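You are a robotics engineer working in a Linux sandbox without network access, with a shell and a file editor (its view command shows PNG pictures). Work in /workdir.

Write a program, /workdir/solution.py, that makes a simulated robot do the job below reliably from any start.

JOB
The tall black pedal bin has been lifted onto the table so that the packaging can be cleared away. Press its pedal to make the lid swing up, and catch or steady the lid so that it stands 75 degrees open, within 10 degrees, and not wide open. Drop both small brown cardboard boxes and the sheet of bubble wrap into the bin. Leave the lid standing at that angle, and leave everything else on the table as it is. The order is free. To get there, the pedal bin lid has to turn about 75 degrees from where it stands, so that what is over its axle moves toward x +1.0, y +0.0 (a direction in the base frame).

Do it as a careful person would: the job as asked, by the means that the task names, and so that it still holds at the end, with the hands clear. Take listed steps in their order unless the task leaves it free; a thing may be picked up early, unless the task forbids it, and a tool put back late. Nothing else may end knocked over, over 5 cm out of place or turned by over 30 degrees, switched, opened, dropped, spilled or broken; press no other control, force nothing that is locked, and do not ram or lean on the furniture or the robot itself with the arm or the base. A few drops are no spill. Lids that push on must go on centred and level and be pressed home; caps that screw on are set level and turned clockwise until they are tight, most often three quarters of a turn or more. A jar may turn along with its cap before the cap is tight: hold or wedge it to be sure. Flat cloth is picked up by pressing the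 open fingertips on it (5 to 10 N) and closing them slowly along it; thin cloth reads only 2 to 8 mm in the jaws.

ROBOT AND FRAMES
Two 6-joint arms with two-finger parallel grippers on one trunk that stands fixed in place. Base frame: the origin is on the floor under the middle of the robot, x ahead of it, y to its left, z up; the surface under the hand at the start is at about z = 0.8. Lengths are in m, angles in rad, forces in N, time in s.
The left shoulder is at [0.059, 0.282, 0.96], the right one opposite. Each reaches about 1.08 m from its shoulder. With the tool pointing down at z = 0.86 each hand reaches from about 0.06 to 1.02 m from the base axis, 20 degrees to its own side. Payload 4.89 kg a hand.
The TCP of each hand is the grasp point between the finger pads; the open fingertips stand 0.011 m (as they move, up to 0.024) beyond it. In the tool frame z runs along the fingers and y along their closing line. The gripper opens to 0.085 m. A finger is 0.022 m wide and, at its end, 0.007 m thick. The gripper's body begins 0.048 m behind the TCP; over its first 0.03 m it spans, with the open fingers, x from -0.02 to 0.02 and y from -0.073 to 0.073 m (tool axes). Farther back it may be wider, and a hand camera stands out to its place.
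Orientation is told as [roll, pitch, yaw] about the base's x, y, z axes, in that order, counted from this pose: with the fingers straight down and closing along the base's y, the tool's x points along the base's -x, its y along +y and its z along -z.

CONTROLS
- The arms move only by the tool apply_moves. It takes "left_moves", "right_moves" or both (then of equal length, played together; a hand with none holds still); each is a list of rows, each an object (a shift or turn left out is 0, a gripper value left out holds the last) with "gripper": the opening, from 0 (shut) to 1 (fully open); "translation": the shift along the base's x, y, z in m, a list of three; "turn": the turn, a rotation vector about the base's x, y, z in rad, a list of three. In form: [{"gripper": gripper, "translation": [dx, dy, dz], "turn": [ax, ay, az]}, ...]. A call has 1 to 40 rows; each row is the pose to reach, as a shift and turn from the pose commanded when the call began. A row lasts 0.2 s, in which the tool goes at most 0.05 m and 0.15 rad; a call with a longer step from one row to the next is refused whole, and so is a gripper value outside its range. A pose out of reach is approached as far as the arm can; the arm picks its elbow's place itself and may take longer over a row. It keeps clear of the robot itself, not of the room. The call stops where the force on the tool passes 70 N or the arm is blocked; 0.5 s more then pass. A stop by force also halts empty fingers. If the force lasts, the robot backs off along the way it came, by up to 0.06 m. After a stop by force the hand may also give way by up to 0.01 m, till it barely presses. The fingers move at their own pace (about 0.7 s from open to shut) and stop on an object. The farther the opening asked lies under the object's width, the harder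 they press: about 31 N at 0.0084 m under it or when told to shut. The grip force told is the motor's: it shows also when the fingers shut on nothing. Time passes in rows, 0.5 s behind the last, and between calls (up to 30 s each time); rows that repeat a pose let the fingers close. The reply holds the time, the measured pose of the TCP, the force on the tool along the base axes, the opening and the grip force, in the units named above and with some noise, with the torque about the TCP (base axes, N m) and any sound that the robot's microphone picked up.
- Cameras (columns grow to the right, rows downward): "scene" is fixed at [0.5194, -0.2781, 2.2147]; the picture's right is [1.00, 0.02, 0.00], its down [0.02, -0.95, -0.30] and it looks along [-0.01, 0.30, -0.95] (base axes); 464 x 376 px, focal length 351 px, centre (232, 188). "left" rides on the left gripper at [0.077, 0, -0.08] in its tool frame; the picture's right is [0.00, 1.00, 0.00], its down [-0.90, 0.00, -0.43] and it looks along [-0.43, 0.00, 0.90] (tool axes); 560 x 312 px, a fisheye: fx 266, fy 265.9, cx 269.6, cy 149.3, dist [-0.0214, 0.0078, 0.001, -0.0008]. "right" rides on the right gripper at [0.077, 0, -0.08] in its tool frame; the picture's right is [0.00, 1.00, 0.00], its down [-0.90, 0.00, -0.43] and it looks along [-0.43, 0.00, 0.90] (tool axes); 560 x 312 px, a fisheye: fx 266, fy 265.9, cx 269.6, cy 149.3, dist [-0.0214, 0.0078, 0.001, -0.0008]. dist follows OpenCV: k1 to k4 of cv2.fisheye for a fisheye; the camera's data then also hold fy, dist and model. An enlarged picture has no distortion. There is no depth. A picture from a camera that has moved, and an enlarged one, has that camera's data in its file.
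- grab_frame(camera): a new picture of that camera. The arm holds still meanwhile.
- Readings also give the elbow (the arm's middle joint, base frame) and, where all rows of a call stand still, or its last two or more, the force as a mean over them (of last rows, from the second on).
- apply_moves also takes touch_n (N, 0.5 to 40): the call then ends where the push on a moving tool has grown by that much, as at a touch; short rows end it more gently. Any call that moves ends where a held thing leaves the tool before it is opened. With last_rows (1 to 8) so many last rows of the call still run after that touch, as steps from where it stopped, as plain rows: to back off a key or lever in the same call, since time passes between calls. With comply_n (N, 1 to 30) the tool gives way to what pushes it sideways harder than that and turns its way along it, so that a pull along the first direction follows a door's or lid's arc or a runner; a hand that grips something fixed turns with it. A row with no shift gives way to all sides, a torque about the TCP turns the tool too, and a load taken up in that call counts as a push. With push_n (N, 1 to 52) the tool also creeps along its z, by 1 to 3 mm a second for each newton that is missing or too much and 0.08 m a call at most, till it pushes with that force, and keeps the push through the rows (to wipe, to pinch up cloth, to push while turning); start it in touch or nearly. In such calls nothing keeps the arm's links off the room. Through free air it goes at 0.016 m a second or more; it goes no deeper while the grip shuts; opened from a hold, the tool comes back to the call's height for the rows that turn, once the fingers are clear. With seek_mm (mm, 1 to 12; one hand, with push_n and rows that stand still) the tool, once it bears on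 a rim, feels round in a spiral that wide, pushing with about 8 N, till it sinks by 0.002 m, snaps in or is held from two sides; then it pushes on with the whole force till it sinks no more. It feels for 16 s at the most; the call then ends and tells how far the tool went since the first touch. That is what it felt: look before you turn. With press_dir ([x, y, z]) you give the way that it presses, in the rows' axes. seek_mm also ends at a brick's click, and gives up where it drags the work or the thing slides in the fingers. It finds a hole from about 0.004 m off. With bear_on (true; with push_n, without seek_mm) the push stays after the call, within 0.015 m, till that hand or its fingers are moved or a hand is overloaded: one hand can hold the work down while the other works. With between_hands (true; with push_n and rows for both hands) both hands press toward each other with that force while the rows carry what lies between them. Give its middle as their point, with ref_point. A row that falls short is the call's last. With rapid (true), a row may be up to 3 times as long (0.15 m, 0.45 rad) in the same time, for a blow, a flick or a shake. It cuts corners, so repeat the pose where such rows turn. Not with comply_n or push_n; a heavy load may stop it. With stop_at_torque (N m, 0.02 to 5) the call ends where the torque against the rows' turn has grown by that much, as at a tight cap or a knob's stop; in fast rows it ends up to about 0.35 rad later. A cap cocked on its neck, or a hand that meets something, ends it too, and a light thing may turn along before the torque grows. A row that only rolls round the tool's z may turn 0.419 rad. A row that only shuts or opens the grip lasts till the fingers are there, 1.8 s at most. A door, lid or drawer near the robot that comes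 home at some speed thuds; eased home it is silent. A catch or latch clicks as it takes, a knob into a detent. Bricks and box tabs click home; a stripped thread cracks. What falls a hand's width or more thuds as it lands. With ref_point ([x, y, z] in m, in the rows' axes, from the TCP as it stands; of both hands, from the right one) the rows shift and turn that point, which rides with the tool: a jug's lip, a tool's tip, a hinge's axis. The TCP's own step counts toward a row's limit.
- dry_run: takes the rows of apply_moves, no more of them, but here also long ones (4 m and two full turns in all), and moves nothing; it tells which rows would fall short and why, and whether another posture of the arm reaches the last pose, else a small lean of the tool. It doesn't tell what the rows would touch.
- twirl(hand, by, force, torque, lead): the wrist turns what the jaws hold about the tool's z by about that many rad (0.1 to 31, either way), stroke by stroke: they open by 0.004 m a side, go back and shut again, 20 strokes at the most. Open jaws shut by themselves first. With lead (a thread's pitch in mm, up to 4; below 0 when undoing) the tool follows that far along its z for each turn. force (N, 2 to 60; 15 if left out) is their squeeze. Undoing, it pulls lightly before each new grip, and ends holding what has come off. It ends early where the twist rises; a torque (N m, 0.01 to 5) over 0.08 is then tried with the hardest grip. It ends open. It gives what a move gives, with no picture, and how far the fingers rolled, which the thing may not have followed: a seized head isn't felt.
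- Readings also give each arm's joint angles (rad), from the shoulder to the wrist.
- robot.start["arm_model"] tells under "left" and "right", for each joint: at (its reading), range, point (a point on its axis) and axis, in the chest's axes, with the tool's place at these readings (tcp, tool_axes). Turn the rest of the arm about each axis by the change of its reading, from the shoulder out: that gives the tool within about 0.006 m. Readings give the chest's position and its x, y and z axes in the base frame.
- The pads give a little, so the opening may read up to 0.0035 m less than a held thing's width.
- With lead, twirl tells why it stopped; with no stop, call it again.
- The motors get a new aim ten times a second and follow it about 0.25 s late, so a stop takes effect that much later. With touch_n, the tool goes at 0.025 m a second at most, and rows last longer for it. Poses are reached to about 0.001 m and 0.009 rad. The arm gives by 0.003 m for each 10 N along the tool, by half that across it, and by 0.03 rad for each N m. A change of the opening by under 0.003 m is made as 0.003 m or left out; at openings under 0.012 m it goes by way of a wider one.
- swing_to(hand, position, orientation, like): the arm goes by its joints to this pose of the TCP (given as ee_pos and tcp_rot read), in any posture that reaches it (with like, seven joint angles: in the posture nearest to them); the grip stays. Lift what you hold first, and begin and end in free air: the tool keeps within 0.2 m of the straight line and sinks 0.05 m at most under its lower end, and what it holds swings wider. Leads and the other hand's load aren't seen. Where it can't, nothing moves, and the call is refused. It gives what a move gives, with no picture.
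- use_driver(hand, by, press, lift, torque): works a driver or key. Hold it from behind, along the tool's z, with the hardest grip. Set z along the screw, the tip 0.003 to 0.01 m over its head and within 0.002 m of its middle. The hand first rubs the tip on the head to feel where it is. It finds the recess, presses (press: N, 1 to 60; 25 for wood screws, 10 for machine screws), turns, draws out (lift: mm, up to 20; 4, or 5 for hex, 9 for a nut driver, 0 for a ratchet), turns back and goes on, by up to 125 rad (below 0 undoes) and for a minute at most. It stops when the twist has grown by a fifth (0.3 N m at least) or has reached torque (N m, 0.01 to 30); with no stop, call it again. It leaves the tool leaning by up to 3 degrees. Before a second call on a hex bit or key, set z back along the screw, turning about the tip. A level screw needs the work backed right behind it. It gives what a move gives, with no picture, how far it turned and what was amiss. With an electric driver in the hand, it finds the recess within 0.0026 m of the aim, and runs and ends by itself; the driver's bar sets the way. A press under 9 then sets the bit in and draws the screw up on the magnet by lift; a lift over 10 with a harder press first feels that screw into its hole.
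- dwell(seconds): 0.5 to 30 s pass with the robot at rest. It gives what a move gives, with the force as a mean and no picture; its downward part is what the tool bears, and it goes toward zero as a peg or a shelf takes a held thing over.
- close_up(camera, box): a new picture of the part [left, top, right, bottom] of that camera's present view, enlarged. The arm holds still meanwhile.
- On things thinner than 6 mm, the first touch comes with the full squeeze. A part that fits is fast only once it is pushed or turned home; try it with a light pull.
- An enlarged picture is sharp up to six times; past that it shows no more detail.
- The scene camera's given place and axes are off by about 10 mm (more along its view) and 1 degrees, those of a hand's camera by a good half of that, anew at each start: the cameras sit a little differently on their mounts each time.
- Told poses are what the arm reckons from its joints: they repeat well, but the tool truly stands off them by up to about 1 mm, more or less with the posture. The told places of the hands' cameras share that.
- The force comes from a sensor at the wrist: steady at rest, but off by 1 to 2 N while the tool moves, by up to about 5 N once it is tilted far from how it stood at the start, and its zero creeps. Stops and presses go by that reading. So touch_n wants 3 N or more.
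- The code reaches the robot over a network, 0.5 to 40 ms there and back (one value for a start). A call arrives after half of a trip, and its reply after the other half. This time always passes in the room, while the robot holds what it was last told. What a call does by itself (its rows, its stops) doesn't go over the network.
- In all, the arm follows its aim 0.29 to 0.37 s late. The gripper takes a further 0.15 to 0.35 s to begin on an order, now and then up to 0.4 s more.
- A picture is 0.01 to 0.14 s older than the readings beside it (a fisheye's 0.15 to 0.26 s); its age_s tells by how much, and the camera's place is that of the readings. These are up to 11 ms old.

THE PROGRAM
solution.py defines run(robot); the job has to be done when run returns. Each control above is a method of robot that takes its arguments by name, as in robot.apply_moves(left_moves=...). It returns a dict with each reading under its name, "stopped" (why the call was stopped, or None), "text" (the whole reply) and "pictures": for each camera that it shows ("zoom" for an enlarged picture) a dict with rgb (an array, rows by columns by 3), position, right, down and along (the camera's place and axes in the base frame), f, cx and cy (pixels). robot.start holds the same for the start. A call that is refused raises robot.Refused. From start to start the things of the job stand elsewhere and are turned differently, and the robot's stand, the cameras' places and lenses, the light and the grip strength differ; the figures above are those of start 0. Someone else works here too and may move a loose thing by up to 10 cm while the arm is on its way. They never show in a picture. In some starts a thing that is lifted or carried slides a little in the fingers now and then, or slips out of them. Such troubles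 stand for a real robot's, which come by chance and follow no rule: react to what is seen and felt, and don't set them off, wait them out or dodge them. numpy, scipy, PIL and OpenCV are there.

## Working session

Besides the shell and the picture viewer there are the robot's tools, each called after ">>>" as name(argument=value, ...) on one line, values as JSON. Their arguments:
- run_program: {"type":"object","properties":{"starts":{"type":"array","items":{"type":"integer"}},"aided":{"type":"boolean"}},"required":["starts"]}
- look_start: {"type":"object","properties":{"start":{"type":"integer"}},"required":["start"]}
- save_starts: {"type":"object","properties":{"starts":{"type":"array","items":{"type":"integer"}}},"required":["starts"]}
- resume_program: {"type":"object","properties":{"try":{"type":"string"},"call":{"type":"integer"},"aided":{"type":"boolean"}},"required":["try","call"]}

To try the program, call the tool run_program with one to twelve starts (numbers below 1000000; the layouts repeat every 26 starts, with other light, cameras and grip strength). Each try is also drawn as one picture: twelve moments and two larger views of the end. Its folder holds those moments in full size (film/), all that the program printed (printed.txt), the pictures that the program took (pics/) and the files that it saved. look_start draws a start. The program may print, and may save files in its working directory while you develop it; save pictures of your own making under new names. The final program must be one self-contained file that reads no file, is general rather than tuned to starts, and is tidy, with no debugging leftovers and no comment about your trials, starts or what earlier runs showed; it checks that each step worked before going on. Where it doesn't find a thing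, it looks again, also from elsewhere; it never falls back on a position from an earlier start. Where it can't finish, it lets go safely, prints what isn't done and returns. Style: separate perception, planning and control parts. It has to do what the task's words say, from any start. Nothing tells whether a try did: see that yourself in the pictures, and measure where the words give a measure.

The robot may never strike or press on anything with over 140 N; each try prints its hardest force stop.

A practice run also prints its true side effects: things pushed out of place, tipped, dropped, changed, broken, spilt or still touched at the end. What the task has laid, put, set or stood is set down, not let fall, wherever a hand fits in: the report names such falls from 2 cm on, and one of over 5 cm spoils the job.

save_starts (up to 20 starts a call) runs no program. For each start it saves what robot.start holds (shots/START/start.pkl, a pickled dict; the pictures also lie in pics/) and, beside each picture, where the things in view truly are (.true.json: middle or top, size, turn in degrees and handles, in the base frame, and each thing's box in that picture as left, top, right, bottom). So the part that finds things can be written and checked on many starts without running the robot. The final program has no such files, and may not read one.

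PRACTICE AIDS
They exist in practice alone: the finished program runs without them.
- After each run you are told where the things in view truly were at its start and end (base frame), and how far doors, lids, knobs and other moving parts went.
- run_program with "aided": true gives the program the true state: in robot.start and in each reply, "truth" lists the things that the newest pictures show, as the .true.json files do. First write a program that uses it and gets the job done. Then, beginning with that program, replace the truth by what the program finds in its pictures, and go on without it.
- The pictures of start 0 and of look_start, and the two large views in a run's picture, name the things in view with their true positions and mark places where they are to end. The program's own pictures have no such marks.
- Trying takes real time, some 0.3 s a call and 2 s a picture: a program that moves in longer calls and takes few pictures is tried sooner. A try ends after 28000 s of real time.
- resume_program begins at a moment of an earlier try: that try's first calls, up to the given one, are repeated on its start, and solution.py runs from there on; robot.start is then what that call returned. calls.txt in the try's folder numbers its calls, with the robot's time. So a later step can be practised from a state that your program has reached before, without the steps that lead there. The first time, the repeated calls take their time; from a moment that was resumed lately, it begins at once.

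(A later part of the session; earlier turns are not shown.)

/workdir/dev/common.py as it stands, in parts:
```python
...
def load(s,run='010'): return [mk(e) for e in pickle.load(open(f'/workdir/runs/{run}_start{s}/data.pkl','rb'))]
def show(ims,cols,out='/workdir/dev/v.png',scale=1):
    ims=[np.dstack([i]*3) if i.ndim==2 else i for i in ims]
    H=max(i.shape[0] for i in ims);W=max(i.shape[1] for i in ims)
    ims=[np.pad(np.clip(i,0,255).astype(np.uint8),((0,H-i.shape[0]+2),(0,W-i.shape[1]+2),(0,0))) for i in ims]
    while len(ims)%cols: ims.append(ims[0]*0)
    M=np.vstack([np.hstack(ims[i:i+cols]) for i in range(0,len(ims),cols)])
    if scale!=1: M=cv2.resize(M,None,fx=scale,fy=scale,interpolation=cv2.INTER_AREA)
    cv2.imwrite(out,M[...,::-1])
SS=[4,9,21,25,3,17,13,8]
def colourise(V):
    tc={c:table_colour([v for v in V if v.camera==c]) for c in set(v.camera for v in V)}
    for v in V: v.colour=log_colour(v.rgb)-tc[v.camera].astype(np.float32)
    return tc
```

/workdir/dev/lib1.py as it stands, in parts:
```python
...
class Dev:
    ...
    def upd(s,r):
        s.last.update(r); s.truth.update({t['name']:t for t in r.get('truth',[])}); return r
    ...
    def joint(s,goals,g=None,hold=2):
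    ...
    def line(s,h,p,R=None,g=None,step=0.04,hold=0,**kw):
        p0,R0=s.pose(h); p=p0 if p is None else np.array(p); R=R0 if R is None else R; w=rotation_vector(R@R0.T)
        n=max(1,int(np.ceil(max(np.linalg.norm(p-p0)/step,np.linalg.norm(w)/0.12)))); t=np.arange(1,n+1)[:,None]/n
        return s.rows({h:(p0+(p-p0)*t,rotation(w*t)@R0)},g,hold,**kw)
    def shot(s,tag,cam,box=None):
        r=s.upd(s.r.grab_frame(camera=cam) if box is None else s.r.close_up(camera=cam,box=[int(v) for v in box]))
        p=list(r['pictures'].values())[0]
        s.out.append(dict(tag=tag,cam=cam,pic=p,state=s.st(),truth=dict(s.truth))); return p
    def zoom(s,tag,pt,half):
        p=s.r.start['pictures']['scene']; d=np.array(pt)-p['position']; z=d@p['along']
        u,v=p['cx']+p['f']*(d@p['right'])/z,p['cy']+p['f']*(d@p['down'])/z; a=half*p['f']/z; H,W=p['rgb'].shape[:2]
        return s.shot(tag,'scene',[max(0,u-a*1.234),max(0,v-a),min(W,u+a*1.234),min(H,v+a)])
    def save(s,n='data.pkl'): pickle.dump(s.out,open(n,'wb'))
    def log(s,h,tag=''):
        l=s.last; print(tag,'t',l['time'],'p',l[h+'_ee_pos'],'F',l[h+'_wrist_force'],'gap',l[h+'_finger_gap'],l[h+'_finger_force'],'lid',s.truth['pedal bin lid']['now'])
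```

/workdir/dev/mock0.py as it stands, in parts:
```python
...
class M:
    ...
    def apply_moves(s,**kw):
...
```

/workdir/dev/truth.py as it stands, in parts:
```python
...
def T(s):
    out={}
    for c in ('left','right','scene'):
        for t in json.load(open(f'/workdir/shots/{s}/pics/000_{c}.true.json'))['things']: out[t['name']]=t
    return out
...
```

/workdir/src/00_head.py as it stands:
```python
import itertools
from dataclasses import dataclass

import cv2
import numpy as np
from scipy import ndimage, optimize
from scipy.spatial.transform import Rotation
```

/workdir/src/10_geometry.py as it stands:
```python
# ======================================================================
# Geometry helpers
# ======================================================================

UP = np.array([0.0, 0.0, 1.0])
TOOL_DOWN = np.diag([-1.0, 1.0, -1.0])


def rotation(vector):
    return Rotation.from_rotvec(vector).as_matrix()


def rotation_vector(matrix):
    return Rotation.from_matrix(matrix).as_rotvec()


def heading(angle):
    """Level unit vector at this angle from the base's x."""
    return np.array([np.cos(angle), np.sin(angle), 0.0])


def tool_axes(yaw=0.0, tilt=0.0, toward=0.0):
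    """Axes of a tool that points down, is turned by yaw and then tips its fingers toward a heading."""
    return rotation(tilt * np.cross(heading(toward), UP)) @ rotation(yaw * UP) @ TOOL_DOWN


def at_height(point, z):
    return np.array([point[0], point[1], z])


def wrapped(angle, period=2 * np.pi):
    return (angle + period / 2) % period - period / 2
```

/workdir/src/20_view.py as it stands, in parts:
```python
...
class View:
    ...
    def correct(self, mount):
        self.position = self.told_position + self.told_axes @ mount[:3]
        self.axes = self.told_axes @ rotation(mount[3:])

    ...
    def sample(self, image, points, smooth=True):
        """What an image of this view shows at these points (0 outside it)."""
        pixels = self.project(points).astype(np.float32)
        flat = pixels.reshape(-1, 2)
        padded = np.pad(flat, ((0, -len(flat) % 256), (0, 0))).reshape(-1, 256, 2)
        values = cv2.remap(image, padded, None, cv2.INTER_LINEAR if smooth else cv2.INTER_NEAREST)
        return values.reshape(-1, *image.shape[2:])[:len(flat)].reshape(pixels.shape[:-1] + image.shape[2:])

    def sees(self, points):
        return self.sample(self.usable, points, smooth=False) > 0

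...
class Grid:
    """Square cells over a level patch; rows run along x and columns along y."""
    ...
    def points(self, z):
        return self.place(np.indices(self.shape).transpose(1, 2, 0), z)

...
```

```bash
cd /workdir && cat src/21_colour.py src/22_find.py
```

```text
# ======================================================================
# Perception: colours and the cameras' mounts
# ======================================================================

def log_colour(rgb, blur=1.0):
    """Per pixel: red over green, green over blue, and brightness, all as logarithms."""
    level = np.log(cv2.GaussianBlur(rgb, (0, 0), blur) + 4)
    return np.dstack([level[..., 0] - level[..., 1], level[..., 1] - level[..., 2], level[..., 1]])


def table_colour(views):
    """The log colour of the bare table, which is the reddest wide surface before the robot."""
    points = Grid((0.3, -0.45), (0.9, 0.45), 0.008).points(TABLE_Z)
    found = np.vstack([view.sample(log_colour(view.rgb), points)[view.sees(points)] for view in views])
    return np.median(found[found[:, 0] > np.percentile(found[:, 0], 40)], axis=0)


def is_wood(colour):
    """Colours are told relative to the bare table, which takes out light and colour cast."""
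    red, yellow, bright = np.moveaxis(colour, -1, 0)
    return (red > -0.2) & (red < 0.3) & (np.abs(yellow) < 0.5) & (bright > -0.9) & (bright < 0.6)


def is_cardboard(colour):
    red, yellow, bright = np.moveaxis(colour, -1, 0)
    return (red > -0.5) & (red < -0.2) & (yellow > -0.28) & (yellow < 0.35) & (bright > 0.35)


def is_grey(colour):
    return (colour[..., 0] < -0.33) & (colour[..., 1] < -0.3)


def grain_map(view, points, cell):
    """The wood's grain as this view shows it on the table plane, and where it shows bare wood."""
    middle = view.on_level(view.size / 2, TABLE_Z)
    pixel = np.linalg.norm(middle - view.position) / view.focal[0]
    sharp = log_colour(view.rgb, max(0.5, 0.45 * cell / pixel))
    grain = view.sample(sharp[..., 2] + sharp[..., 1] * 0.5 + sharp[..., 0] * 0.5, points)
    steep = (view.position[2] - TABLE_Z) / np.linalg.norm(points - view.position, axis=-1) > 0.55
    bare = ndimage.binary_erosion(is_wood(view.sample(view.colour, points)) & view.sees(points) & steep, iterations=2)
    weight = bare.astype(np.float32)

    def mean(width):
        return cv2.GaussianBlur(grain * weight, (0, 0), width) / (cv2.GaussianBlur(weight, (0, 0), width) + 1e-4)

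    return np.clip(mean(0.9) - mean(4.0), -0.08, 0.08) * weight, weight


def peak_of(score):
    """The best place in a score map, to a fraction of a cell; None if it is weak or not the only one."""
    row, column = np.unravel_index(np.argmax(score), score.shape)
    best = score[row, column]
    if best < 0.55 or min(row, column) == 0 or max(row, column) == len(score) - 1:
        return None
    rest = score.copy()
    rest[max(row - 3, 0):row + 4, max(column - 3, 0):column + 4] = -1
    if rest.max() > best - 0.12:
        return None
    sides = np.array([[score[row - 1, column], score[row + 1, column]], [score[row, column - 1], score[row, column + 1]]])
    return np.array([row, column]) + 0.5 * (sides[:, 0] - sides[:, 1]) / (sides.sum(1) - 2 * best - 1e-9)


def grain_matches(views, search):
    """For pairs of views: the pixels in each that show the same bit of grain, up to search apart."""
    grid, half = Grid(TABLE_LOW, TABLE_HIGH, 0.003), 12
    reach = half + int(search / grid.cell)
    points = grid.points(TABLE_Z)
    maps = [grain_map(view, points, grid.cell) for view in views]
    rows, columns = np.meshgrid(*(np.arange(reach, n - reach, 20) for n in grid.shape))
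    places = np.column_stack([rows.ravel(), columns.ravel()])
    bare = [cv2.blur(weight, (2 * half + 1,) * 2)[tuple(places.T)] > 0.85 for _, weight in maps]
    matches = []
    for a, b in itertools.combinations(range(len(views)), 2):
        if np.linalg.norm(views[a].position - views[b].position) < 0.02:
            continue
        pairs = []
        for row, column in places[bare[a] & bare[b]]:
            patch = maps[a][0][row - half:row + half + 1, column - half:column + half + 1]
            area = maps[b][0][row - reach:row + reach + 1, column - reach:column + reach + 1]
            peak = peak_of(cv2.matchTemplate(area, patch, cv2.TM_CCOEFF_NORMED))
            if peak is not None:
                pairs.append([(row, column), (row, column) + peak - (reach - half)])
        if pairs:
            found = grid.place(np.array(pairs), TABLE_Z)
            matches.append((views[a], views[a].project(found[:, 0]), views[b], views[b].project(found[:, 1])))
    return matches


def calibrate(views):
    """The mount errors of the cameras that make the table's grain agree between all views."""
    cameras = ("scene",) + HANDS
    spread = np.array([[0.01, 0.01, 0.02] + [0.017] * 3] + [[0.006] * 3 + [0.01] * 3] * 2)
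    mounts = np.zeros((3, 6))

    def apply(values):
        for view in views:
            view.correct(values.reshape(3, 6)[cameras.index(view.camera)])

    def misfit(values):
        apply(values)
        apart = [(a.on_level(in_a, TABLE_Z) - b.on_level(in_b, TABLE_Z))[:, :2].ravel() for a, in_a, b, in_b in matches]
        return np.concatenate([np.concatenate(apart) / 0.001, values / spread.ravel()])

    for search, tolerance in ((0.07, 4.0), (0.018, 0.7)):
        apply(mounts)
        matches = grain_matches(views, search)
        if matches:
            mounts = optimize.least_squares(misfit, mounts.ravel(), loss="soft_l1" if tolerance > 1 else "cauchy",
                                            f_scale=tolerance, x_scale=spread.ravel(), max_nfev=25).x.reshape(3, 6)
    apply(mounts)
    support = {camera: sum(len(in_a) for a, in_a, b, _ in matches if camera in (a.camera, b.camera)) for camera in cameras}
    return dict(zip(cameras, mounts)), support
# ======================================================================
# Perception: finding the things
# ======================================================================

BOX_QUALITY = 0.62


def hull_of(view, points):
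    return cv2.convexHull(view.project(points).astype(np.float32))[:, 0]


def silhouette(view, points):
    """A mask of what the convex thing with these corners covers in the view."""
    mask = np.zeros(view.usable.shape, np.uint8)
    hull = hull_of(view, points)
    if hull.min() > -1e4:
        cv2.fillConvexPoly(mask, np.rint(np.clip(hull, -2e3, 2e3)).astype(np.int32), 1)
    return mask > 0


def across_outline(view, image, points, gap, count=96):
    """Values of an image just inside and just outside a convex thing's outline, and where both are seen."""
    hull = hull_of(view, points)
    step = np.roll(hull, -1, axis=0) - hull
    length = np.linalg.norm(step, axis=1) + 1e-6
    ends = np.cumsum(length)
    along = (np.arange(count) + 0.5) / count * ends[-1]
    edge = np.searchsorted(ends, along)
    direction = step[edge] / length[edge, None]
    spots = hull[edge] + direction * (along - ends[edge] + length[edge])[:, None]
    pixels = gap * view.focal[0] / np.linalg.norm(np.mean(points, axis=0) - view.position)
    outward = direction[:, ::-1] * [1, -1] * max(pixels, 1.2)
    both = np.stack([spots - outward, spots + outward]).astype(np.float32)
    inside, outside = cv2.remap(image, both, None, cv2.INTER_LINEAR)
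    return inside, outside, cv2.remap(view.usable, both, None, cv2.INTER_NEAREST).all(0)


def refine(score, start, steps, precision=0.05):
    """Climb a score from start; steps set the scale of each parameter."""
    result = optimize.minimize(lambda u: -score(start + u * steps), np.zeros(len(steps)), method="Nelder-Mead",
                               options={"initial_simplex": np.vstack([np.zeros(len(steps)), np.eye(len(steps))]),
                                        "xatol": precision, "fatol": 1e-3, "maxfev": 150})
    return start + result.x * steps, -result.fun


def agreed_map(views, test, points):
    """The share of the views seeing a point in which it passes a colour test (0 where none does)."""
    seen = np.array([view.sees(points) for view in views])
    passed = np.array([test(view.sample(view.colour, points)) for view in views])
    return ((passed & seen).sum(0) / np.maximum(seen.sum(0), 1)).astype(np.float32)


def edge_strength(inside, outside):
    return np.tanh(np.linalg.norm((inside - outside) * [1.0, 1.0, 0.6], axis=-1) / 0.35)


def hidden_by_bin(view, points, pedal_bin):
    """Whether the bin's body stands between the camera and these points."""
    ray = view.position - points
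    ray = ray * np.clip((HINGE_Z - points[:, 2:]) / np.maximum(ray[:, 2:], 1e-3), 1e-3, 1)
    offset = (pedal_bin.middle() - points)[:, :2]
    share = np.clip((offset * ray[:, :2]).sum(1) / ((ray[:, :2] ** 2).sum(1) + 1e-12), 0, 1)
    return np.linalg.norm(offset - share[:, None] * ray[:, :2], axis=1) < BIN_RADIUS


def open_edges(near, far, half_width, gap):
    """Places just inside and just outside the three free sides of a plate that sticks out from the bin."""
    ahead, across = np.linspace(near + 0.006, far - 0.006, 6), np.linspace(-half_width + 0.008, half_width - 0.008, 12)
    spots = np.array([(a, side * half_width) for side in (-1, 1) for a in ahead] + [(far, a) for a in across])
    outward = np.array([(0, side) for side in (-1, 1) for _ in ahead] + [(1, 0)] * len(across))
    return spots - gap * outward, spots + gap * outward


def plate_score(view, pedal_bin, plate, z, gap):
    """How well a grey plate's edges show in the view, and the share of them that the view can see."""
    inner, outer = (pedal_bin.at(places, z) for places in open_edges(*plate, gap))
    seen = view.sees(inner) & view.sees(outer)
    if z < RIM_Z:
        seen &= ~hidden_by_bin(view, inner, pedal_bin) & ~hidden_by_bin(view, outer, pedal_bin)
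    inside, outside = view.sample(view.colour, inner), view.sample(view.colour, outer)
    greyness = np.clip((-0.15 - inside[:, 0]) / 0.2, 0, 1)
    return np.mean(edge_strength(inside, outside) * greyness * seen), seen.mean()


def pedal_score(view, pedal_bin, gap):
    return plate_score(view, pedal_bin, (PEDAL_NEAR, PEDAL_FAR, PEDAL_HALF_WIDTH), PEDAL_Z, gap)


def tab_score(view, pedal_bin, gap):
    return plate_score(view, pedal_bin, (0.122, TAB_REACH, TAB_HALF_WIDTH), HINGE_Z + 0.002, gap)


def locate_lid(views):
    """Roughly where the shut lid is: a grey disc at the rim's height in all views. None if there is none."""
    grid = Grid(TABLE_LOW, TABLE_HIGH, 0.005)
    points = grid.points(HINGE_Z)
    grey = agreed_map([view for view in views if view.position[2] > HINGE_Z + 0.1], is_grey, points) ** 2
    distance = np.linalg.norm(np.indices((65, 65)) - 32, axis=0) * grid.cell
    disc, ring = distance < BIN_RADIUS - 0.01, (distance > BIN_RADIUS + 0.005) & (distance < BIN_RADIUS + 0.035)
    score = cv2.filter2D(grey, -1, (disc / disc.sum() - ring / ring.sum()).astype(np.float32))
    best = np.unravel_index(np.argmax(score), score.shape)
    return points[best] if score[best] > 0.35 else None


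def fit_bin(views, guess):
    """The bin's place from the lid's outline, and its turn from the tab and the pedal. None if unsure."""
    above = [view for view in views if view.camera == "scene" and view.sees(guess)]
    if not above:
        return None

    def rim(place, gap):
        points = Bin(*place, 0).at(circle(BIN_RADIUS, 72), HINGE_Z + 0.002)
        found = [across_outline(view, view.colour, points, gap) for view in above]
        return sum(np.sum(edge_strength(inside, outside) * is_grey(inside) * seen) for inside, outside, seen in found) / 96

    place = guess[:2]
    for gap in (0.012, 0.005, 0.002):
        place, _ = refine(lambda p: rim(p, gap), place, np.full(2, gap))

    def parts(yaw, gap):
        pedal_bin = Bin(*place, yaw)
        tabs = np.sum([tab_score(view, pedal_bin, gap) for view in above], axis=0)
        pedals = np.sum([pedal_score(view, pedal_bin, gap) for view in views], axis=0)
        return tabs[0] / max(tabs[1], 0.5) + pedals[0] / max(pedals[1], 1.0)

    yaws = np.radians(np.arange(0, 360, 3))
    yaws = yaws[np.argmax([parts(yaw, 0.005) for yaw in yaws])] + np.radians(np.arange(-5, 5.1, 0.5))
    scores = ndimage.gaussian_filter1d([parts(yaw, 0.003) for yaw in yaws], 1.5)
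    return Bin(*place, yaws[np.argmax(scores)]) if scores.max() > 0.5 else None


def fit_box(view, guess):
    """The box near guess that best fits this view, and how well (about 1 for a true box).

    A side face may look like the top or like the table, so the top's outline and the whole outline both count."""
    red, yellow, bright = np.moveaxis(view.colour, -1, 0)
    tan = np.clip((bright - red) / 1.2, 0, 1) * np.clip((yellow + 0.4) / 0.15, 0, 1)

    def fit(pose, gap):
        corners = Box(*pose).corners()
        found = [across_outline(view, tan, points, gap, 64) for points in (corners[4:], corners)]
        return sum(np.sum((inside - outside) * seen) / max(seen.sum(), 50) for inside, outside, seen in found) / 1.6

    def broad(pose):
        return (fit(pose, 0.004) + fit(pose, 0.012)) / 2

    starts = [np.array([guess.x, guess.y, yaw]) for yaw in np.radians(np.arange(0, 90, 10))]
    pose, _ = refine(broad, max(starts, key=broad), np.array([0.008, 0.008, 0.15]), 0.1)
    pose, _ = refine(lambda p: fit(p, 0.0012) + fit(p, 0.003), pose, np.array([0.003, 0.003, 0.04]))
    return Box(*pose), fit(pose, 0.004)


def find_boxes(views, low=TABLE_LOW, high=TABLE_HIGH):
    """The boxes that these views show within a patch of the table, the clearest first."""
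    grid = Grid(low, high, 0.003)
    points = grid.points(TABLE_Z + BOX_SIDE)
    found = []
    for view in views:
        cardboard = (is_cardboard(view.sample(view.colour, points)) & view.sees(points)).astype(np.uint8)
        depth = cv2.GaussianBlur(cv2.distanceTransform(cardboard, cv2.DIST_L2, 5), (0, 0), 1.5) * grid.cell
        peaks = (depth == ndimage.maximum_filter(depth, 17)) & (depth > 0.02) & (depth < 0.055)
        for middle in points[peaks][:12]:
            if view.position[2] - middle[2] > 0.6 * np.linalg.norm(view.position - middle):
                found.append(fit_box(view, Box(*middle[:2], 0)))
    boxes = []
    for box, quality in sorted(found, key=lambda pair: -pair[1]):
        if quality > BOX_QUALITY and all(box.distance_to(other) > 0.05 for other in boxes):
            boxes.append(box)
    return boxes


def wrap_map(view, points, cell):
    """Where the view shows a pale, glittering surface that lets the table's red through."""
    level = log_colour(view.rgb, 0.4)[..., 2]
    glitter = np.abs(level - cv2.GaussianBlur(level, (0, 0), 2.0))
    colour = view.sample(view.colour, points)
    pale = ((colour[..., 0] < -0.25) & (colour[..., 1] < -0.3) & (colour[..., 2] > -0.3) & view.sees(points)).astype(np.uint8)
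    pale = cv2.morphologyEx(pale, cv2.MORPH_CLOSE, np.ones((3, 3), np.uint8))
    core = cv2.erode(pale, np.ones((5, 5), np.uint8)).astype(np.float32)

    def local(values):
        return cv2.GaussianBlur(values * core, (0, 0), 0.008 / cell) / (cv2.GaussianBlur(core, (0, 0), 0.008 / cell) + 1e-3)

    return pale, local(view.sample(glitter, points)), local(colour[..., 0]), local(colour[..., 2])
```

```bash
cd /workdir && cat src/30_kin.py dev/common.py dev/lib1.py dev/mock0.py dev/truth.py dev/sheet.py
```

```text
# ======================================================================
# Planning: the arms' kinematics and shape
# ======================================================================

JOINTS = [0, 1, 3, 4, 5, 6]       # the readings hold one more entry, which never moves

# Spheres (x, y, z, radius) in the tool frame.
HAND_BODY = [(0, 0, -0.275, 0.043), (0, 0, -0.24, 0.043), (0, 0, -0.205, 0.042), (0, 0, -0.17, 0.042),
             (0, 0, -0.145, 0.040), (0, 0, -0.12, 0.040), (0.082, 0, -0.10, 0.022), (0.055, 0, -0.115, 0.013),
             (-0.042, 0, -0.105, 0.023), (0, 0.02, -0.08, 0.027), (0, -0.02, -0.08, 0.027)]
FINGER_OPEN = [(0, 0.058, -0.08, 0.021), (0, 0.058, -0.05, 0.021), (0, 0.05, -0.022, 0.013), (0, 0.048, 0.0, 0.011)]
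FINGER_SHUT = [(0, 0.043, -0.068, 0.022), (0, 0.025, -0.04, 0.020), (0, 0.006, -0.012, 0.013), (0, 0.002, 0.013, 0.011)]


def hand_shape(opening, load=None):
    """Spheres of a hand whose jaws are this far open (0 to 1), with the spheres of what it holds."""
    finger = opening * np.array(FINGER_OPEN) + (1 - opening) * np.array(FINGER_SHUT)
    parts = [HAND_BODY, finger, finger * [1, -1, 1, 1]]
    return np.vstack(parts if load is None else parts + [load])


class Arm:
    """A six-joint arm in the posture with the elbow up. The left one is the right one's mirror image."""

    def __init__(self, name, start):
        model = start["arm_model"][name]
        point = np.array(model["point"])[JOINTS]
        axis = np.array(model["axis"])[JOINTS]
        self.name = name
        self.mirror = np.array([1.0, -1.0 if name == "left" else 1.0, 1.0])
        self.base = (point[0] + start["chest position"]) * self.mirror
        self.upper_arm = np.linalg.norm(np.cross(point[2] - point[1], axis[1]))
        self.forearm = np.linalg.norm(np.cross(point[3] - point[2], axis[1]))
        self.offset = abs((point[4] - point[0]) @ axis[1])
        self.wrist = abs((point[5] - point[3]) @ axis[4])
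        self.tool = abs((np.array(model["tcp"]) - point[4]) @ axis[5])
        self.low, self.high = (np.array(model["range"])[JOINTS] + [0.08, -0.08]).T
        self.low[2] = 0.25                        # keep off the stretched elbow ...
        self.low[4], self.high[4] = 0.4, 2.7      # ... and the stretched wrist

    def _chain(self, q):
        """Joint centres, sideways direction and tool axes for postures q (n by 6), before mirroring."""
        sin, cos = np.sin(q)[..., None], np.cos(q)[..., None]
        ahead = cos[:, 0] * [1, 0, 0] + sin[:, 0] * [0, 1, 0]
        side = cos[:, 0] * [0, 1, 0] - sin[:, 0] * [1, 0, 0]

        def leaning(angle):
            return np.sin(angle)[:, None] * ahead + np.cos(angle)[:, None] * UP

        pitch = q[:, 1] + q[:, 2] - q[:, 3]
        out, up = leaning(pitch + np.pi / 2), leaning(pitch)
        elbow = self.base + self.upper_arm * leaning(q[:, 1])
        wrist = elbow + self.forearm * leaning(q[:, 1] + q[:, 2])
        z = cos[:, 4] * side - sin[:, 4] * up
        across = sin[:, 4] * side + cos[:, 4] * up
        x = sin[:, 5] * across - cos[:, 5] * out
        y = cos[:, 5] * across + sin[:, 5] * out
        tcp = wrist + self.offset * side + self.wrist * out + self.tool * z
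        return elbow, wrist, side, out, tcp, np.stack([x, y, z], axis=-1)

    def _mirrored(self, axes):
        return axes * self.mirror[:, None] * self.mirror

    def forward(self, q):
        """Tool positions and axes for the postures q."""
        *_, tcp, axes = self._chain(np.atleast_2d(q))
        return tcp * self.mirror, self._mirrored(axes)

    def inverse(self, position, axes):
        """Postures (n by 6) for these tool poses, and which of them the arm can take."""
        axes = self._mirrored(np.reshape(axes, (-1, 3, 3)))
        x, z = axes[..., 0], axes[..., 2]
        centre = np.atleast_2d(position) * self.mirror - self.tool * z - self.base
        x, z = np.broadcast_to(x, centre.shape), np.broadcast_to(z, centre.shape)
        distance = np.maximum(np.hypot(centre[:, 0], centre[:, 1]), self.offset)
        pan = np.arctan2(centre[:, 1], centre[:, 0]) - np.arcsin(self.offset / distance)
        ahead = np.stack([np.cos(pan), np.sin(pan), 0 * pan], axis=1)
        side = np.cross(UP, ahead)
        bend = np.arccos(np.clip((z * side).sum(1), -1, 1))
        pitch = np.arctan2(-(z * ahead).sum(1), -z[:, 2])
        out = np.cos(pitch)[:, None] * ahead - np.sin(pitch)[:, None] * UP
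        wrist = centre - self.wrist * out
        reach, height = (wrist * ahead).sum(1), wrist[:, 2]
        a, b = self.upper_arm, self.forearm
        elbow = np.arccos(np.clip((reach ** 2 + height ** 2 - a * a - b * b) / (2 * a * b), -1, 1))
        lift = np.arctan2(reach, height) - np.arctan2(b * np.sin(elbow), a + b * np.cos(elbow))
        middle = (self.low[3] + self.high[3]) / 2
        flex = wrapped(lift + elbow - pitch - middle) + middle
        roll = np.arctan2((x * np.cross(z, -out)).sum(1), -(x * out).sum(1))
        q = np.stack([pan, lift, elbow, flex, bend, roll], axis=1)
        return q, self.allows(q) & (distance > self.offset + 0.05)

    def allows(self, q):
        return ((q >= self.low) & (q <= self.high)).all(-1)

    def spheres(self, q, hand):
        """Centres (n by m by 3) and radii of the spheres that cover the arm and then the hand."""
        elbow, wrist, side, out, tcp, axes = self._chain(np.atleast_2d(q))
        base = np.broadcast_to(self.base, elbow.shape)
        shifted = self.offset * side
        links = [(base + shifted, elbow + shifted, 7, 0.062),
                 (elbow + 0.04 * side, elbow + 0.16 * side, 3, 0.068),
                 (elbow, wrist, 8, 0.048),
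                 (wrist - 0.02 * side, wrist + shifted, 4, 0.046),
                 (wrist + shifted - 0.02 * out, wrist + shifted + 0.05 * out, 2, 0.046)]
        centres = [(a + (b - a) * t) * self.mirror for a, b, n, _ in links for t in np.linspace(0, 1, n)]
        radii = [radius for *_, n, radius in links for _ in range(n)]
        on_hand = (tcp * self.mirror)[:, None] + hand[:, :3] @ self._mirrored(axes).transpose(0, 2, 1)
        return np.concatenate([np.stack(centres, axis=1), on_hand], axis=1), np.r_[radii, hand[:, 3]]
import pickle,glob,sys,time,os
for f in sorted(glob.glob('/workdir/src/*.py')): exec(compile(open(f).read(),f,'exec'))
np.set_printoptions(precision=4,suppress=True,linewidth=160)
ST=pickle.load(open('/workdir/shots/0/start.pkl','rb'))
ARMS={h:Arm(h,ST) for h in('left','right')}
def mk(e,mounts=None):
    v=View(e['cam'],e['pic'],None if mounts is None else mounts[e['cam']]); v.tag=e['tag']; v.truth=e['truth']
    for h,a in ARMS.items():
        c,r=a.spheres(np.array(e['state'][h+'_joint angles'])[JOINTS],hand_shape(min(1,e['state'][h+'_finger_gap']/0.085)))
        v.blank(c[0],r+(0.004 if h==e['cam'] else 0.02))
    return v
def load(s,run='010'): return [mk(e) for e in pickle.load(open(f'/workdir/runs/{run}_start{s}/data.pkl','rb'))]
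def show(ims,cols,out='/workdir/dev/v.png',scale=1):
    ims=[np.dstack([i]*3) if i.ndim==2 else i for i in ims]
    H=max(i.shape[0] for i in ims);W=max(i.shape[1] for i in ims)
    ims=[np.pad(np.clip(i,0,255).astype(np.uint8),((0,H-i.shape[0]+2),(0,W-i.shape[1]+2),(0,0))) for i in ims]
    while len(ims)%cols: ims.append(ims[0]*0)
    M=np.vstack([np.hstack(ims[i:i+cols]) for i in range(0,len(ims),cols)])
    if scale!=1: M=cv2.resize(M,None,fx=scale,fy=scale,interpolation=cv2.INTER_AREA)
    cv2.imwrite(out,M[...,::-1])
SS=[4,9,21,25,3,17,13,8]
def colourise(V):
    tc={c:table_colour([v for v in V if v.camera==c]) for c in set(v.camera for v in V)}
    for v in V: v.colour=log_colour(v.rgb)-tc[v.camera].astype(np.float32)
    return tc
import pickle
def R_of(rpy): return Rotation.from_euler('xyz',rpy).as_matrix()@TOOL_DOWN
class Dev:
    def __init__(s,robot):
        s.r=robot; s.last=dict(robot.start); s.arm={h:Arm(h,robot.start) for h in('left','right')}; s.out=[]
        s.truth={t['name']:t for t in robot.start.get('truth',[])}
        for c,p in robot.start['pictures'].items(): s.out.append(dict(tag='start',cam=c,pic=p,state=s.st(),truth=dict(s.truth)))
    def st(s): return {k:v for k,v in s.last.items() if k not in('pictures','truth','text')}
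    def upd(s,r):
        s.last.update(r); s.truth.update({t['name']:t for t in r.get('truth',[])}); return r
    def q(s,h): return np.array(s.last[h+'_joint angles'])[JOINTS]
    def pose(s,h): return np.array(s.last[h+'_ee_pos']),R_of(s.last[h+'_tcp_rot'])
    def rows(s,tr,g=None,hold=2,**kw):
        n=len(next(iter(tr.values()))[0]); base={h:s.pose(h) for h in tr}
        idx=list(range(n))+[n-1]*hold
        for i in range(0,len(idx),40):
            ch=idx[i:i+40]; a={}
            for h,(P,R) in tr.items():
                a[h+'_moves']=[{'translation':list(P[j]-base[h][0]),'turn':list(rotation_vector(R[j]@base[h][1].T)),**({} if g is None else {'gripper':g})} for j in ch]
                base[h]=(P[ch[-1]],R[ch[-1]])
            r=s.upd(s.r.apply_moves(**a,**kw))
            odd=[l for l in r['text'].split('\n') if 'reach' in l or 'heard' in l]
            if odd: print(odd)
            if r['stopped']: print('STOP',r['stopped']); break
        return r
    def joint(s,goals,g=None,hold=2):
        qs={}
        for h,(p,R) in goals.items():
            q,ok=s.arm[h].inverse(p,R); assert ok[0],(h,p,q); qs[h]=q[0]
        n=2
        while True:
            t=np.linspace(0,1,n+1)[:,None]; tr={h:s.arm[h].forward(s.q(h)+(qs[h]-s.q(h))*t) for h in qs}
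            if all(np.linalg.norm(np.diff(P,axis=0),axis=1).max()<0.045 and max(np.linalg.norm(rotation_vector(R[i+1]@R[i].T)) for i in range(n))<0.135 for P,R in tr.values()): break
            n+=1
        return s.rows({h:(P[1:],R[1:]) for h,(P,R) in tr.items()},g,hold)
    def line(s,h,p,R=None,g=None,step=0.04,hold=0,**kw):
        p0,R0=s.pose(h); p=p0 if p is None else np.array(p); R=R0 if R is None else R; w=rotation_vector(R@R0.T)
        n=max(1,int(np.ceil(max(np.linalg.norm(p-p0)/step,np.linalg.norm(w)/0.12)))); t=np.arange(1,n+1)[:,None]/n
        return s.rows({h:(p0+(p-p0)*t,rotation(w*t)@R0)},g,hold,**kw)
    def shot(s,tag,cam,box=None):
        r=s.upd(s.r.grab_frame(camera=cam) if box is None else s.r.close_up(camera=cam,box=[int(v) for v in box]))
        p=list(r['pictures'].values())[0]
        s.out.append(dict(tag=tag,cam=cam,pic=p,state=s.st(),truth=dict(s.truth))); return p
    def zoom(s,tag,pt,half):
        p=s.r.start['pictures']['scene']; d=np.array(pt)-p['position']; z=d@p['along']
        u,v=p['cx']+p['f']*(d@p['right'])/z,p['cy']+p['f']*(d@p['down'])/z; a=half*p['f']/z; H,W=p['rgb'].shape[:2]
        return s.shot(tag,'scene',[max(0,u-a*1.234),max(0,v-a),min(W,u+a*1.234),min(H,v+a)])
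    def save(s,n='data.pkl'): pickle.dump(s.out,open(n,'wb'))
    def log(s,h,tag=''):
        l=s.last; print(tag,'t',l['time'],'p',l[h+'_ee_pos'],'F',l[h+'_wrist_force'],'gap',l[h+'_finger_gap'],l[h+'_finger_force'],'lid',s.truth['pedal bin lid']['now'])
import pickle,json,sys,numpy as np
sys.path.insert(0,'/workdir/dev')
from truth import T
ns={}; exec(open('/workdir/solution.py').read(),ns)
from scipy.spatial.transform import Rotation as Rot
class M:
    def __init__(s,k):
        s.start=pickle.load(open(f'/workdir/shots/{k}/start.pkl','rb')); s.start['truth']=list(T(k).values()); s.s=dict(s.start)
        s.arm={h:ns['Arm'](h,s.start) for h in('left','right')}
    def apply_moves(s,**kw):
        for h in s.arm:
            rows=kw.get(h+'_moves')
            if not rows: continue
            p=np.array(s.s[h+'_ee_pos']);R=ns['R_of'](s.s[h+'_tcp_rot'])
            for r in rows:
                P=p+r['translation'];Q=ns['rotation'](r['turn'])@R; q,ok=s.arm[h].inverse(P,Q)
            if not ok[0]: print('bad',h,P.round(3),q.round(2))
            s.s[h+'_ee_pos']=list(P); s.s[h+'_tcp_rot']=Rot.from_matrix(Q@ns['TOOL_DOWN']).as_euler('xyz'); s.s[h+'_joint angles']=np.insert(q[0],2,0)
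        return dict(s.s)
    def grab_frame(s,camera): return dict(s.s)
    def close_up(s,camera,box): return dict(s.s)
import os; os.chdir('/tmp')
for k in range(26): ns['run'](M(k))
import json,pickle,numpy as np
def T(s):
    out={}
    for c in ('left','right','scene'):
        for t in json.load(open(f'/workdir/shots/{s}/pics/000_{c}.true.json'))['things']: out[t['name']]=t
    return out
if __name__=='__main__':
  for s in range(26):
    t=T(s); d=pickle.load(open(f'shots/{s}/start.pkl','rb'))
    b=t['pedal bin']
    print(s,'bin',b['centre'],b['yaw'],b['size'],'ped',t.get('pedal',{}).get('handles'),'L',d['left_ee_pos'],'R',d['right_ee_pos'], d['chest position'])
    for n in ('tamper box','basket box'):
        x=t.get(n,{}); print('    ',n,x.get('centre'),x.get('yaw'),x.get('size'),end='')
    print('\n     wrap',t.get('bubble wrap',{}).get('corners'), 'cam',d['pictures']['scene']['position'],d['pictures']['scene']['f'])
import sys,cv2,numpy as np,glob,os
def sheet(fs,out='/workdir/dev/v.png',H=300,W=1800):
    rows=[];cur=[];w=0
    for f in fs:
        i=cv2.imread(f); i=cv2.resize(i,(int(i.shape[1]*H/i.shape[0]),H),interpolation=cv2.INTER_AREA)
        cv2.putText(i,os.path.basename(f)[:-4],(3,15),0,0.5,(0,255,255),1)
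        if w+i.shape[1]>W: rows.append(cur);cur=[];w=0
        cur.append(i);w+=i.shape[1]
    rows.append(cur)
    rows=[np.hstack(r) for r in rows]; W=max(r.shape[1] for r in rows)
    cv2.imwrite(out,np.vstack([np.pad(r,((0,0),(0,W-r.shape[1]),(0,0))) for r in rows]))
if __name__=='__main__':
    H=int(sys.argv[1]); sheet(sys.argv[2:],H=H)
```

```bash
cd /workdir && cat dev/e6.py dev/t5.py dev/t7.py && python3 -c "
import sys; sys.path.insert(0,'dev')
from truth import T
import json
for k,v in T(0).items(): print(k, json.dumps(v)[:330])
" && ls runs/010_start4 runs/010_start4/film && cat runs/010_start4/calls.txt | head -5
```

```text
def run(robot):
    b=Dev(robot)
    def both(x,y,z,yaw,tilt=0): b.joint({'right':(np.array([x,-y,z]),tool_axes(yaw,tilt,yaw)),'left':(np.array([x,y,z]),tool_axes(-yaw,tilt,-yaw))})
    def hands(t): b.shot(t,'left'); b.shot(t,'right')
    both(0.58,0.24,1.24,1.3); hands('v1')
    both(0.42,0.22,1.24,-0.7); hands('v2')
    both(0.30,0.2,1.10,0.3); hands('v3')
    both(0.30,0.42,1.2,0.5); hands('park')
    b.shot('park','scene')
    H,W=376,464
    for x in (0,1):
        for y in (0,1): b.shot('tile','scene',[x*W//2,y*H//2,(x+1)*W//2,(y+1)*H//2])
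    c=np.array(b.truth['pedal bin']['centre']); b.zoom('bin',c+[0,0,0.1],0.26)
    b.joint({'right':(np.array([0.45,-0.3,1.15]),tool_axes())})
    for n in ('tamper box','basket box','bubble wrap'):
        t=b.truth[n]; p=at_height(t['centre'],0.95); yaw=np.radians((t.get('yaw',0)+45)%90-45)
        R=tool_axes(yaw,0.25 if p[0]>0.85 else 0,0.2)
        b.line('right',[min(p[0],0.8)-0.02,min(p[1],-0.1),1.05],R)
        p[1]=min(p[1],c[1]-0.24); 
        if p[0]>0.85: p[0]-=0.03
        b.line('right',p,R,hold=2); b.shot(n,'right')
        b.line('right',[min(p[0],0.8)-0.02,min(p[1],-0.1),1.05],R)
    b.save()
exec(open('/workdir/dev/common.py').read())
M=pickle.load(open('/workdir/dev/mounts.pkl','rb'))
def tbin(t):
    c=np.array(t['pedal bin']['centre']); f=np.array(t['pedal']['handles'][0])-c; return Bin(c[0],c[1],np.arctan2(f[1],f[0]))
def berr(b,t):
    o=min((t[n] for n in('tamper box','basket box')),key=lambda o:np.hypot(o['centre'][0]-b.x,o['centre'][1]-b.y))
    return [round(float(x),1) for x in((b.x-o['centre'][0])*1e3,(b.y-o['centre'][1])*1e3,np.degrees(wrapped(b.yaw-np.radians(o['yaw']),np.pi/2)))]
ims=[]
for s in SS:
    V=load(s); colourise(V); t=V[-1].truth
    for v in V: v.correct(M[s][v.camera])
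    use=[v for v in V if v.tag in('v1','v2','v3','park','tile','start','bin') and not (v.camera=='scene' and v.tag in('park','start'))]
    t0=time.process_time(); g=locate_lid(use); b=fit_bin(use,g); tb=tbin(t); t1=time.process_time()
    print(s,'lid',((g-tb.middle())[:2]*1e3).round(0),'bin',((b.middle()-tb.middle())[:2]*1e3).round(1),np.degrees(wrapped(b.yaw-tb.yaw)).round(1),round(t1-t0,1))
    bs=find_boxes([v for v in use if v.tag=='tile']); print('   scene',[berr(x,t) for x in bs],round(time.process_time()-t1,1))
    bs=find_boxes([v for v in use if v.camera!='scene']); print('   hands',[berr(x,t) for x in bs])
    for v in V[-3:-1]:
        c=np.array(t[v.tag]['centre']); bs=find_boxes([v],c-0.12,c+0.12); print('   hover',[(berr(x,t),round(float(fit_box(v,x)[1]),2)) for x in bs])
exec(open('/workdir/dev/t5.py').read().split('ims=[]')[0])
from truth import T
Q={}
_f=fit_box
def fit_box(v,g):
    b,q=_f(v,g); e=berr(b,v.truth); good=np.hypot(*e[:2])<(45 if v.tag=='raw' else 12)
    Q.setdefault((v.camera=='scene',v.tag if v.tag in('raw','tile') else 'hover' if 'box' in v.tag else 'far',good),[]).append((round(float(q),2),cur,e,round(b.x,2),round(b.y,2))); return b,q
for cur in SS:
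    V=load(cur); colourise(V)
    for v in V: v.correct(M[cur][v.camera]); v.truth=V[-1].truth
    find_boxes([v for v in V if not(v.camera=='scene' and v.tag!='tile')])
for cur in range(26):
    d=pickle.load(open(f'/workdir/shots/{cur}/start.pkl','rb')); v=mk(dict(cam='scene',pic=d['pictures']['scene'],tag='raw',truth=T(cur),state=d)); colourise([v]); find_boxes([v])
for k in sorted(Q):
    r=sorted(Q[k]); print(k,len(r),np.percentile([x[0] for x in r],[0,10,50,90,100]))
    if k[2]: print('   err',np.percentile(np.abs([x[2] for x in r if x[0]>0.62]),[50,90,100],axis=0).T.tolist())
    else: print('   ',r[-4:])
pedal {"name": "pedal", "centre": [0.58, 0.22, 0.839], "handles": [[0.577, 0.22, 0.844]], "moves": "turns", "axis": [0.0, -1.0, 0.0], "pivot": [0.825, 0.22, 0.836], "now": -0.0, "shut_open": [0.0, 6.0], "box": [248, 164, 261, 186]}
pedal bin lid {"name": "pedal bin lid", "centre": [0.729, 0.22, 1.163], "handles": [[0.593, 0.22, 1.151]], "moves": "turns", "axis": [0.0, 1.0, 0.0], "pivot": [0.855, 0.22, 1.149], "now": -0.0, "shut_open": [0.0, 94.0], "box": [260, 109, 342, 179]}
tamper box {"name": "tamper box", "centre": [0.737, -0.317, 0.834], "size": [0.068, 0.066, 0.068], "yaw": 180.0, "tilt": 0, "foot_top_z": [0.8, 0.868], "box": [285, 303, 295, 322]}
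pedal bin {"name": "pedal bin", "centre": [0.73, 0.22, 0.972], "size": [0.25, 0.25, 0.345], "yaw": -90.0, "tilt": 0, "foot_top_z": [0.8, 1.145], "box": [260, 133, 344, 207]}
bubble wrap {"name": "bubble wrap", "centre": [0.694, -0.019, 0.803], "corners": [[0.753, -0.12, 0.803], [0.745, 0.079, 0.803], [0.645, 0.078, 0.809], [0.647, -0.117, 0.809]], "top_z": 0.809, "own_corners": [[0.645, 0.078, 0.809], [0.647, -0.117, 0.809], [0.753, -0.12, 0.803], [0.745, 0.079, 0.803]], "lies_open": 1.0, "box": [267, 210, 296,
basket box {"name": "basket box", "centre": [0.308, -0.055, 0.832], "size": [0.068, 0.068, 0.064], "yaw": 59.0, "tilt": 0, "foot_top_z": [0.8, 0.864], "box": [171, 227, 197, 252]}
brew lever {"name": "brew lever", "centre": [0.647, 0.62, 1.048], "handles": [[0.587, 0.62, 1.04]], "moves": "turns", "axis": [0.0, 1.0, 0.0], "pivot": [0.859, 0.62, 1.078], "now": -0.0, "shut_open": [0.0, 62.0], "box": [254, 52, 334, 67]}
tamper cap {"name": "tamper cap", "centre": [0.61, -0.43, 0.858], "size": [0.058, 0.057, 0.026], "yaw": -90.0, "tilt": 0, "foot_top_z": [0.845, 0.871], "box": [253, 337, 270, 356]}
espresso cup {"name": "espresso cup", "centre": [0.575, 0.41, 0.828], "size": [0.084, 0.06, 0.056], "yaw": 180.0, "tilt": 0, "foot_top_z": [0.8, 0.856], "handles": [[0.537, 0.41, 0.837]], "box": [244, 125, 263, 141]}
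tamper box lid {"name": "tamper box lid", "centre": [0.737, -0.321, 0.868], "handles": [[0.737, -0.349, 0.869]], "moves": "turns", "axis": [-1.0, 0.01, 0.0], "pivot": [0.737, -0.285, 0.869], "now": -0.0, "shut_open": [0.0, 150.0], "box": [288, 303, 307, 323]}
coffee tamper {"name": "coffee tamper", "centre": [0.61, -0.43, 0.831], "size": [0.058, 0.058, 0.05], "yaw": -90.0, "tilt": 0, "foot_top_z": [0.806, 0.856]}
runs/010_start4:
calls.txt
data.pkl
film
film.png
pics
printed.txt
solution.py

runs/010_start4/film:
00_0s.png
01_7s.png
02_7s.png
03_12s.png
04_13s.png
05_13s.png
06_18s.png
07_18s.png
08_24s.png
09_30s.png
10_30s.png
11_34s.png
1 3.1 s apply_moves
2 3.1 s grab_frame
3 3.1 s grab_frame
4 7.2 s apply_moves
5 7.3 s grab_frame
```

View /workdir/start0/pics/000_scene.png

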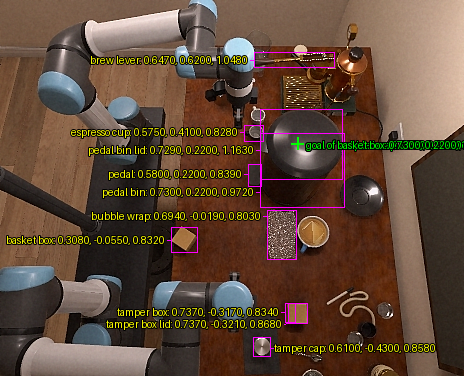

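```bash
cd /workdir && cat > dev/t8.py <<'EOF'
exec(open('/workdir/dev/common.py').read())
M=pickle.load(open('/workdir/dev/mounts.pkl','rb'))
ims=[]
for s in SS:
    V=load(s); colourise(V); t=V[-1].truth
    for v in V: v.correct(M[s][v.camera])
    c=np.array(t['bubble wrap']['centre'])
    g=Grid(c-0.17,c+0.17,0.0017); P=g.points(WRAP_Z)
    for sel in ([v for v in V if v.tag=='tile'],[v for v in V if v.tag=='v1' and v.camera=='right'],[V[-1]]):
        im=np.zeros(P.shape)
        for v in sel:
            m=v.sees(P); im[m]=v.sample(v.rgb,P)[m]
        ims.append(im)
show(ims,6)
EOF
python3 dev/t8.py
```

```text
(no output)
```

View /workdir/dev/v.png

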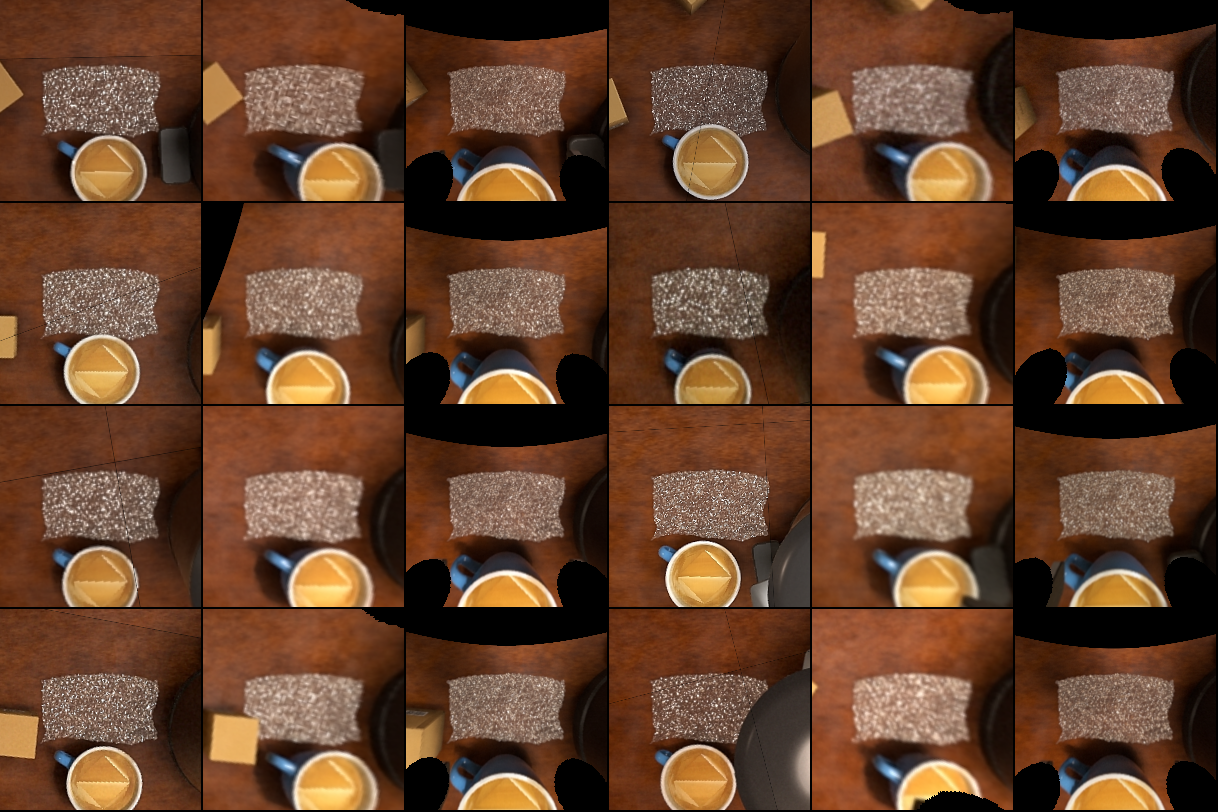

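```bash
cd /workdir && cat > dev/e7.py <<'EOF'
def run(robot):
    b=Dev(robot); h='right'
    def W(tag): 
        t=b.truth['bubble wrap']; print('   ',tag,{k:t[k] for k in t if k not in('name','box','own_corners')})
    c=np.array(b.truth['bubble wrap']['centre']); W('start')
    p=c+[-0.012,0,0]
    b.joint({'left':(np.array([0.40,0.10,1.02]),tool_axes(-0.9,0.9,-0.3)),'right':(np.array([0.5,-0.2,1.1]),tool_axes())}) if 0 else None
    b.joint({'right':(np.array([0.6,-0.1,1.05]),tool_axes())})
    b.line(h,at_height(p,0.95),tool_axes(),hold=2); b.shot('hover',h)
    b.line(h,at_height(p,0.835),hold=2); b.log(h,'above')
    r=b.line(h,at_height(p,0.805),step=0.003,touch_n=5); b.log(h,'touch')
    r=b.upd(robot.apply_moves(right_moves=[{'gripper':1.0}]*3+[{'gripper':float(g)} for g in np.linspace(0.92,0,12)]+[{'gripper':0.0}]*3,push_n=7)); b.log(h,'pinch'); print(r['text'][:600]); b.shot('pinch',h); W('pinch')
    b.line(h,at_height(p,0.86),step=0.01,hold=2); b.log(h,'lift'); b.shot('lift',h); W('lift')
    b.line(h,at_height(p,1.0),step=0.03,hold=2); b.log(h,'lift2'); b.shot('lift2',h); W('lift2'); b.zoom('lift2',at_height(p,0.95),0.25)
    b.line(h,[0.5,-0.1,1.25],hold=2); b.log(h,'up'); b.shot('up',h); b.shot('up','left'); W('up')
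    b.line(h,[0.5,0.0,1.25],tool_axes(1.0,1.1,1.0),hold=2); b.log(h,'tilt'); b.shot('tilt',h); b.shot('tilt','left'); W('tilt'); b.zoom('tilt',[0.5,0,1.2],0.25)
    b.line(h,[0.5,-0.1,1.1],tool_axes(),hold=2); W('back')
    b.line(h,None,g=1.0,hold=6); b.log(h,'open'); b.shot('open',h); W('open')
    b.line(h,[0.35,-0.4,1.15],hold=2); b.zoom('fallen',[0.5,-0.1,0.8],0.25); W('fallen')
    b.save()
EOF
cat src/00_head.py src/10_geometry.py src/30_kin.py dev/lib1.py dev/e7.py > solution.py
```

```text
(no output)
```

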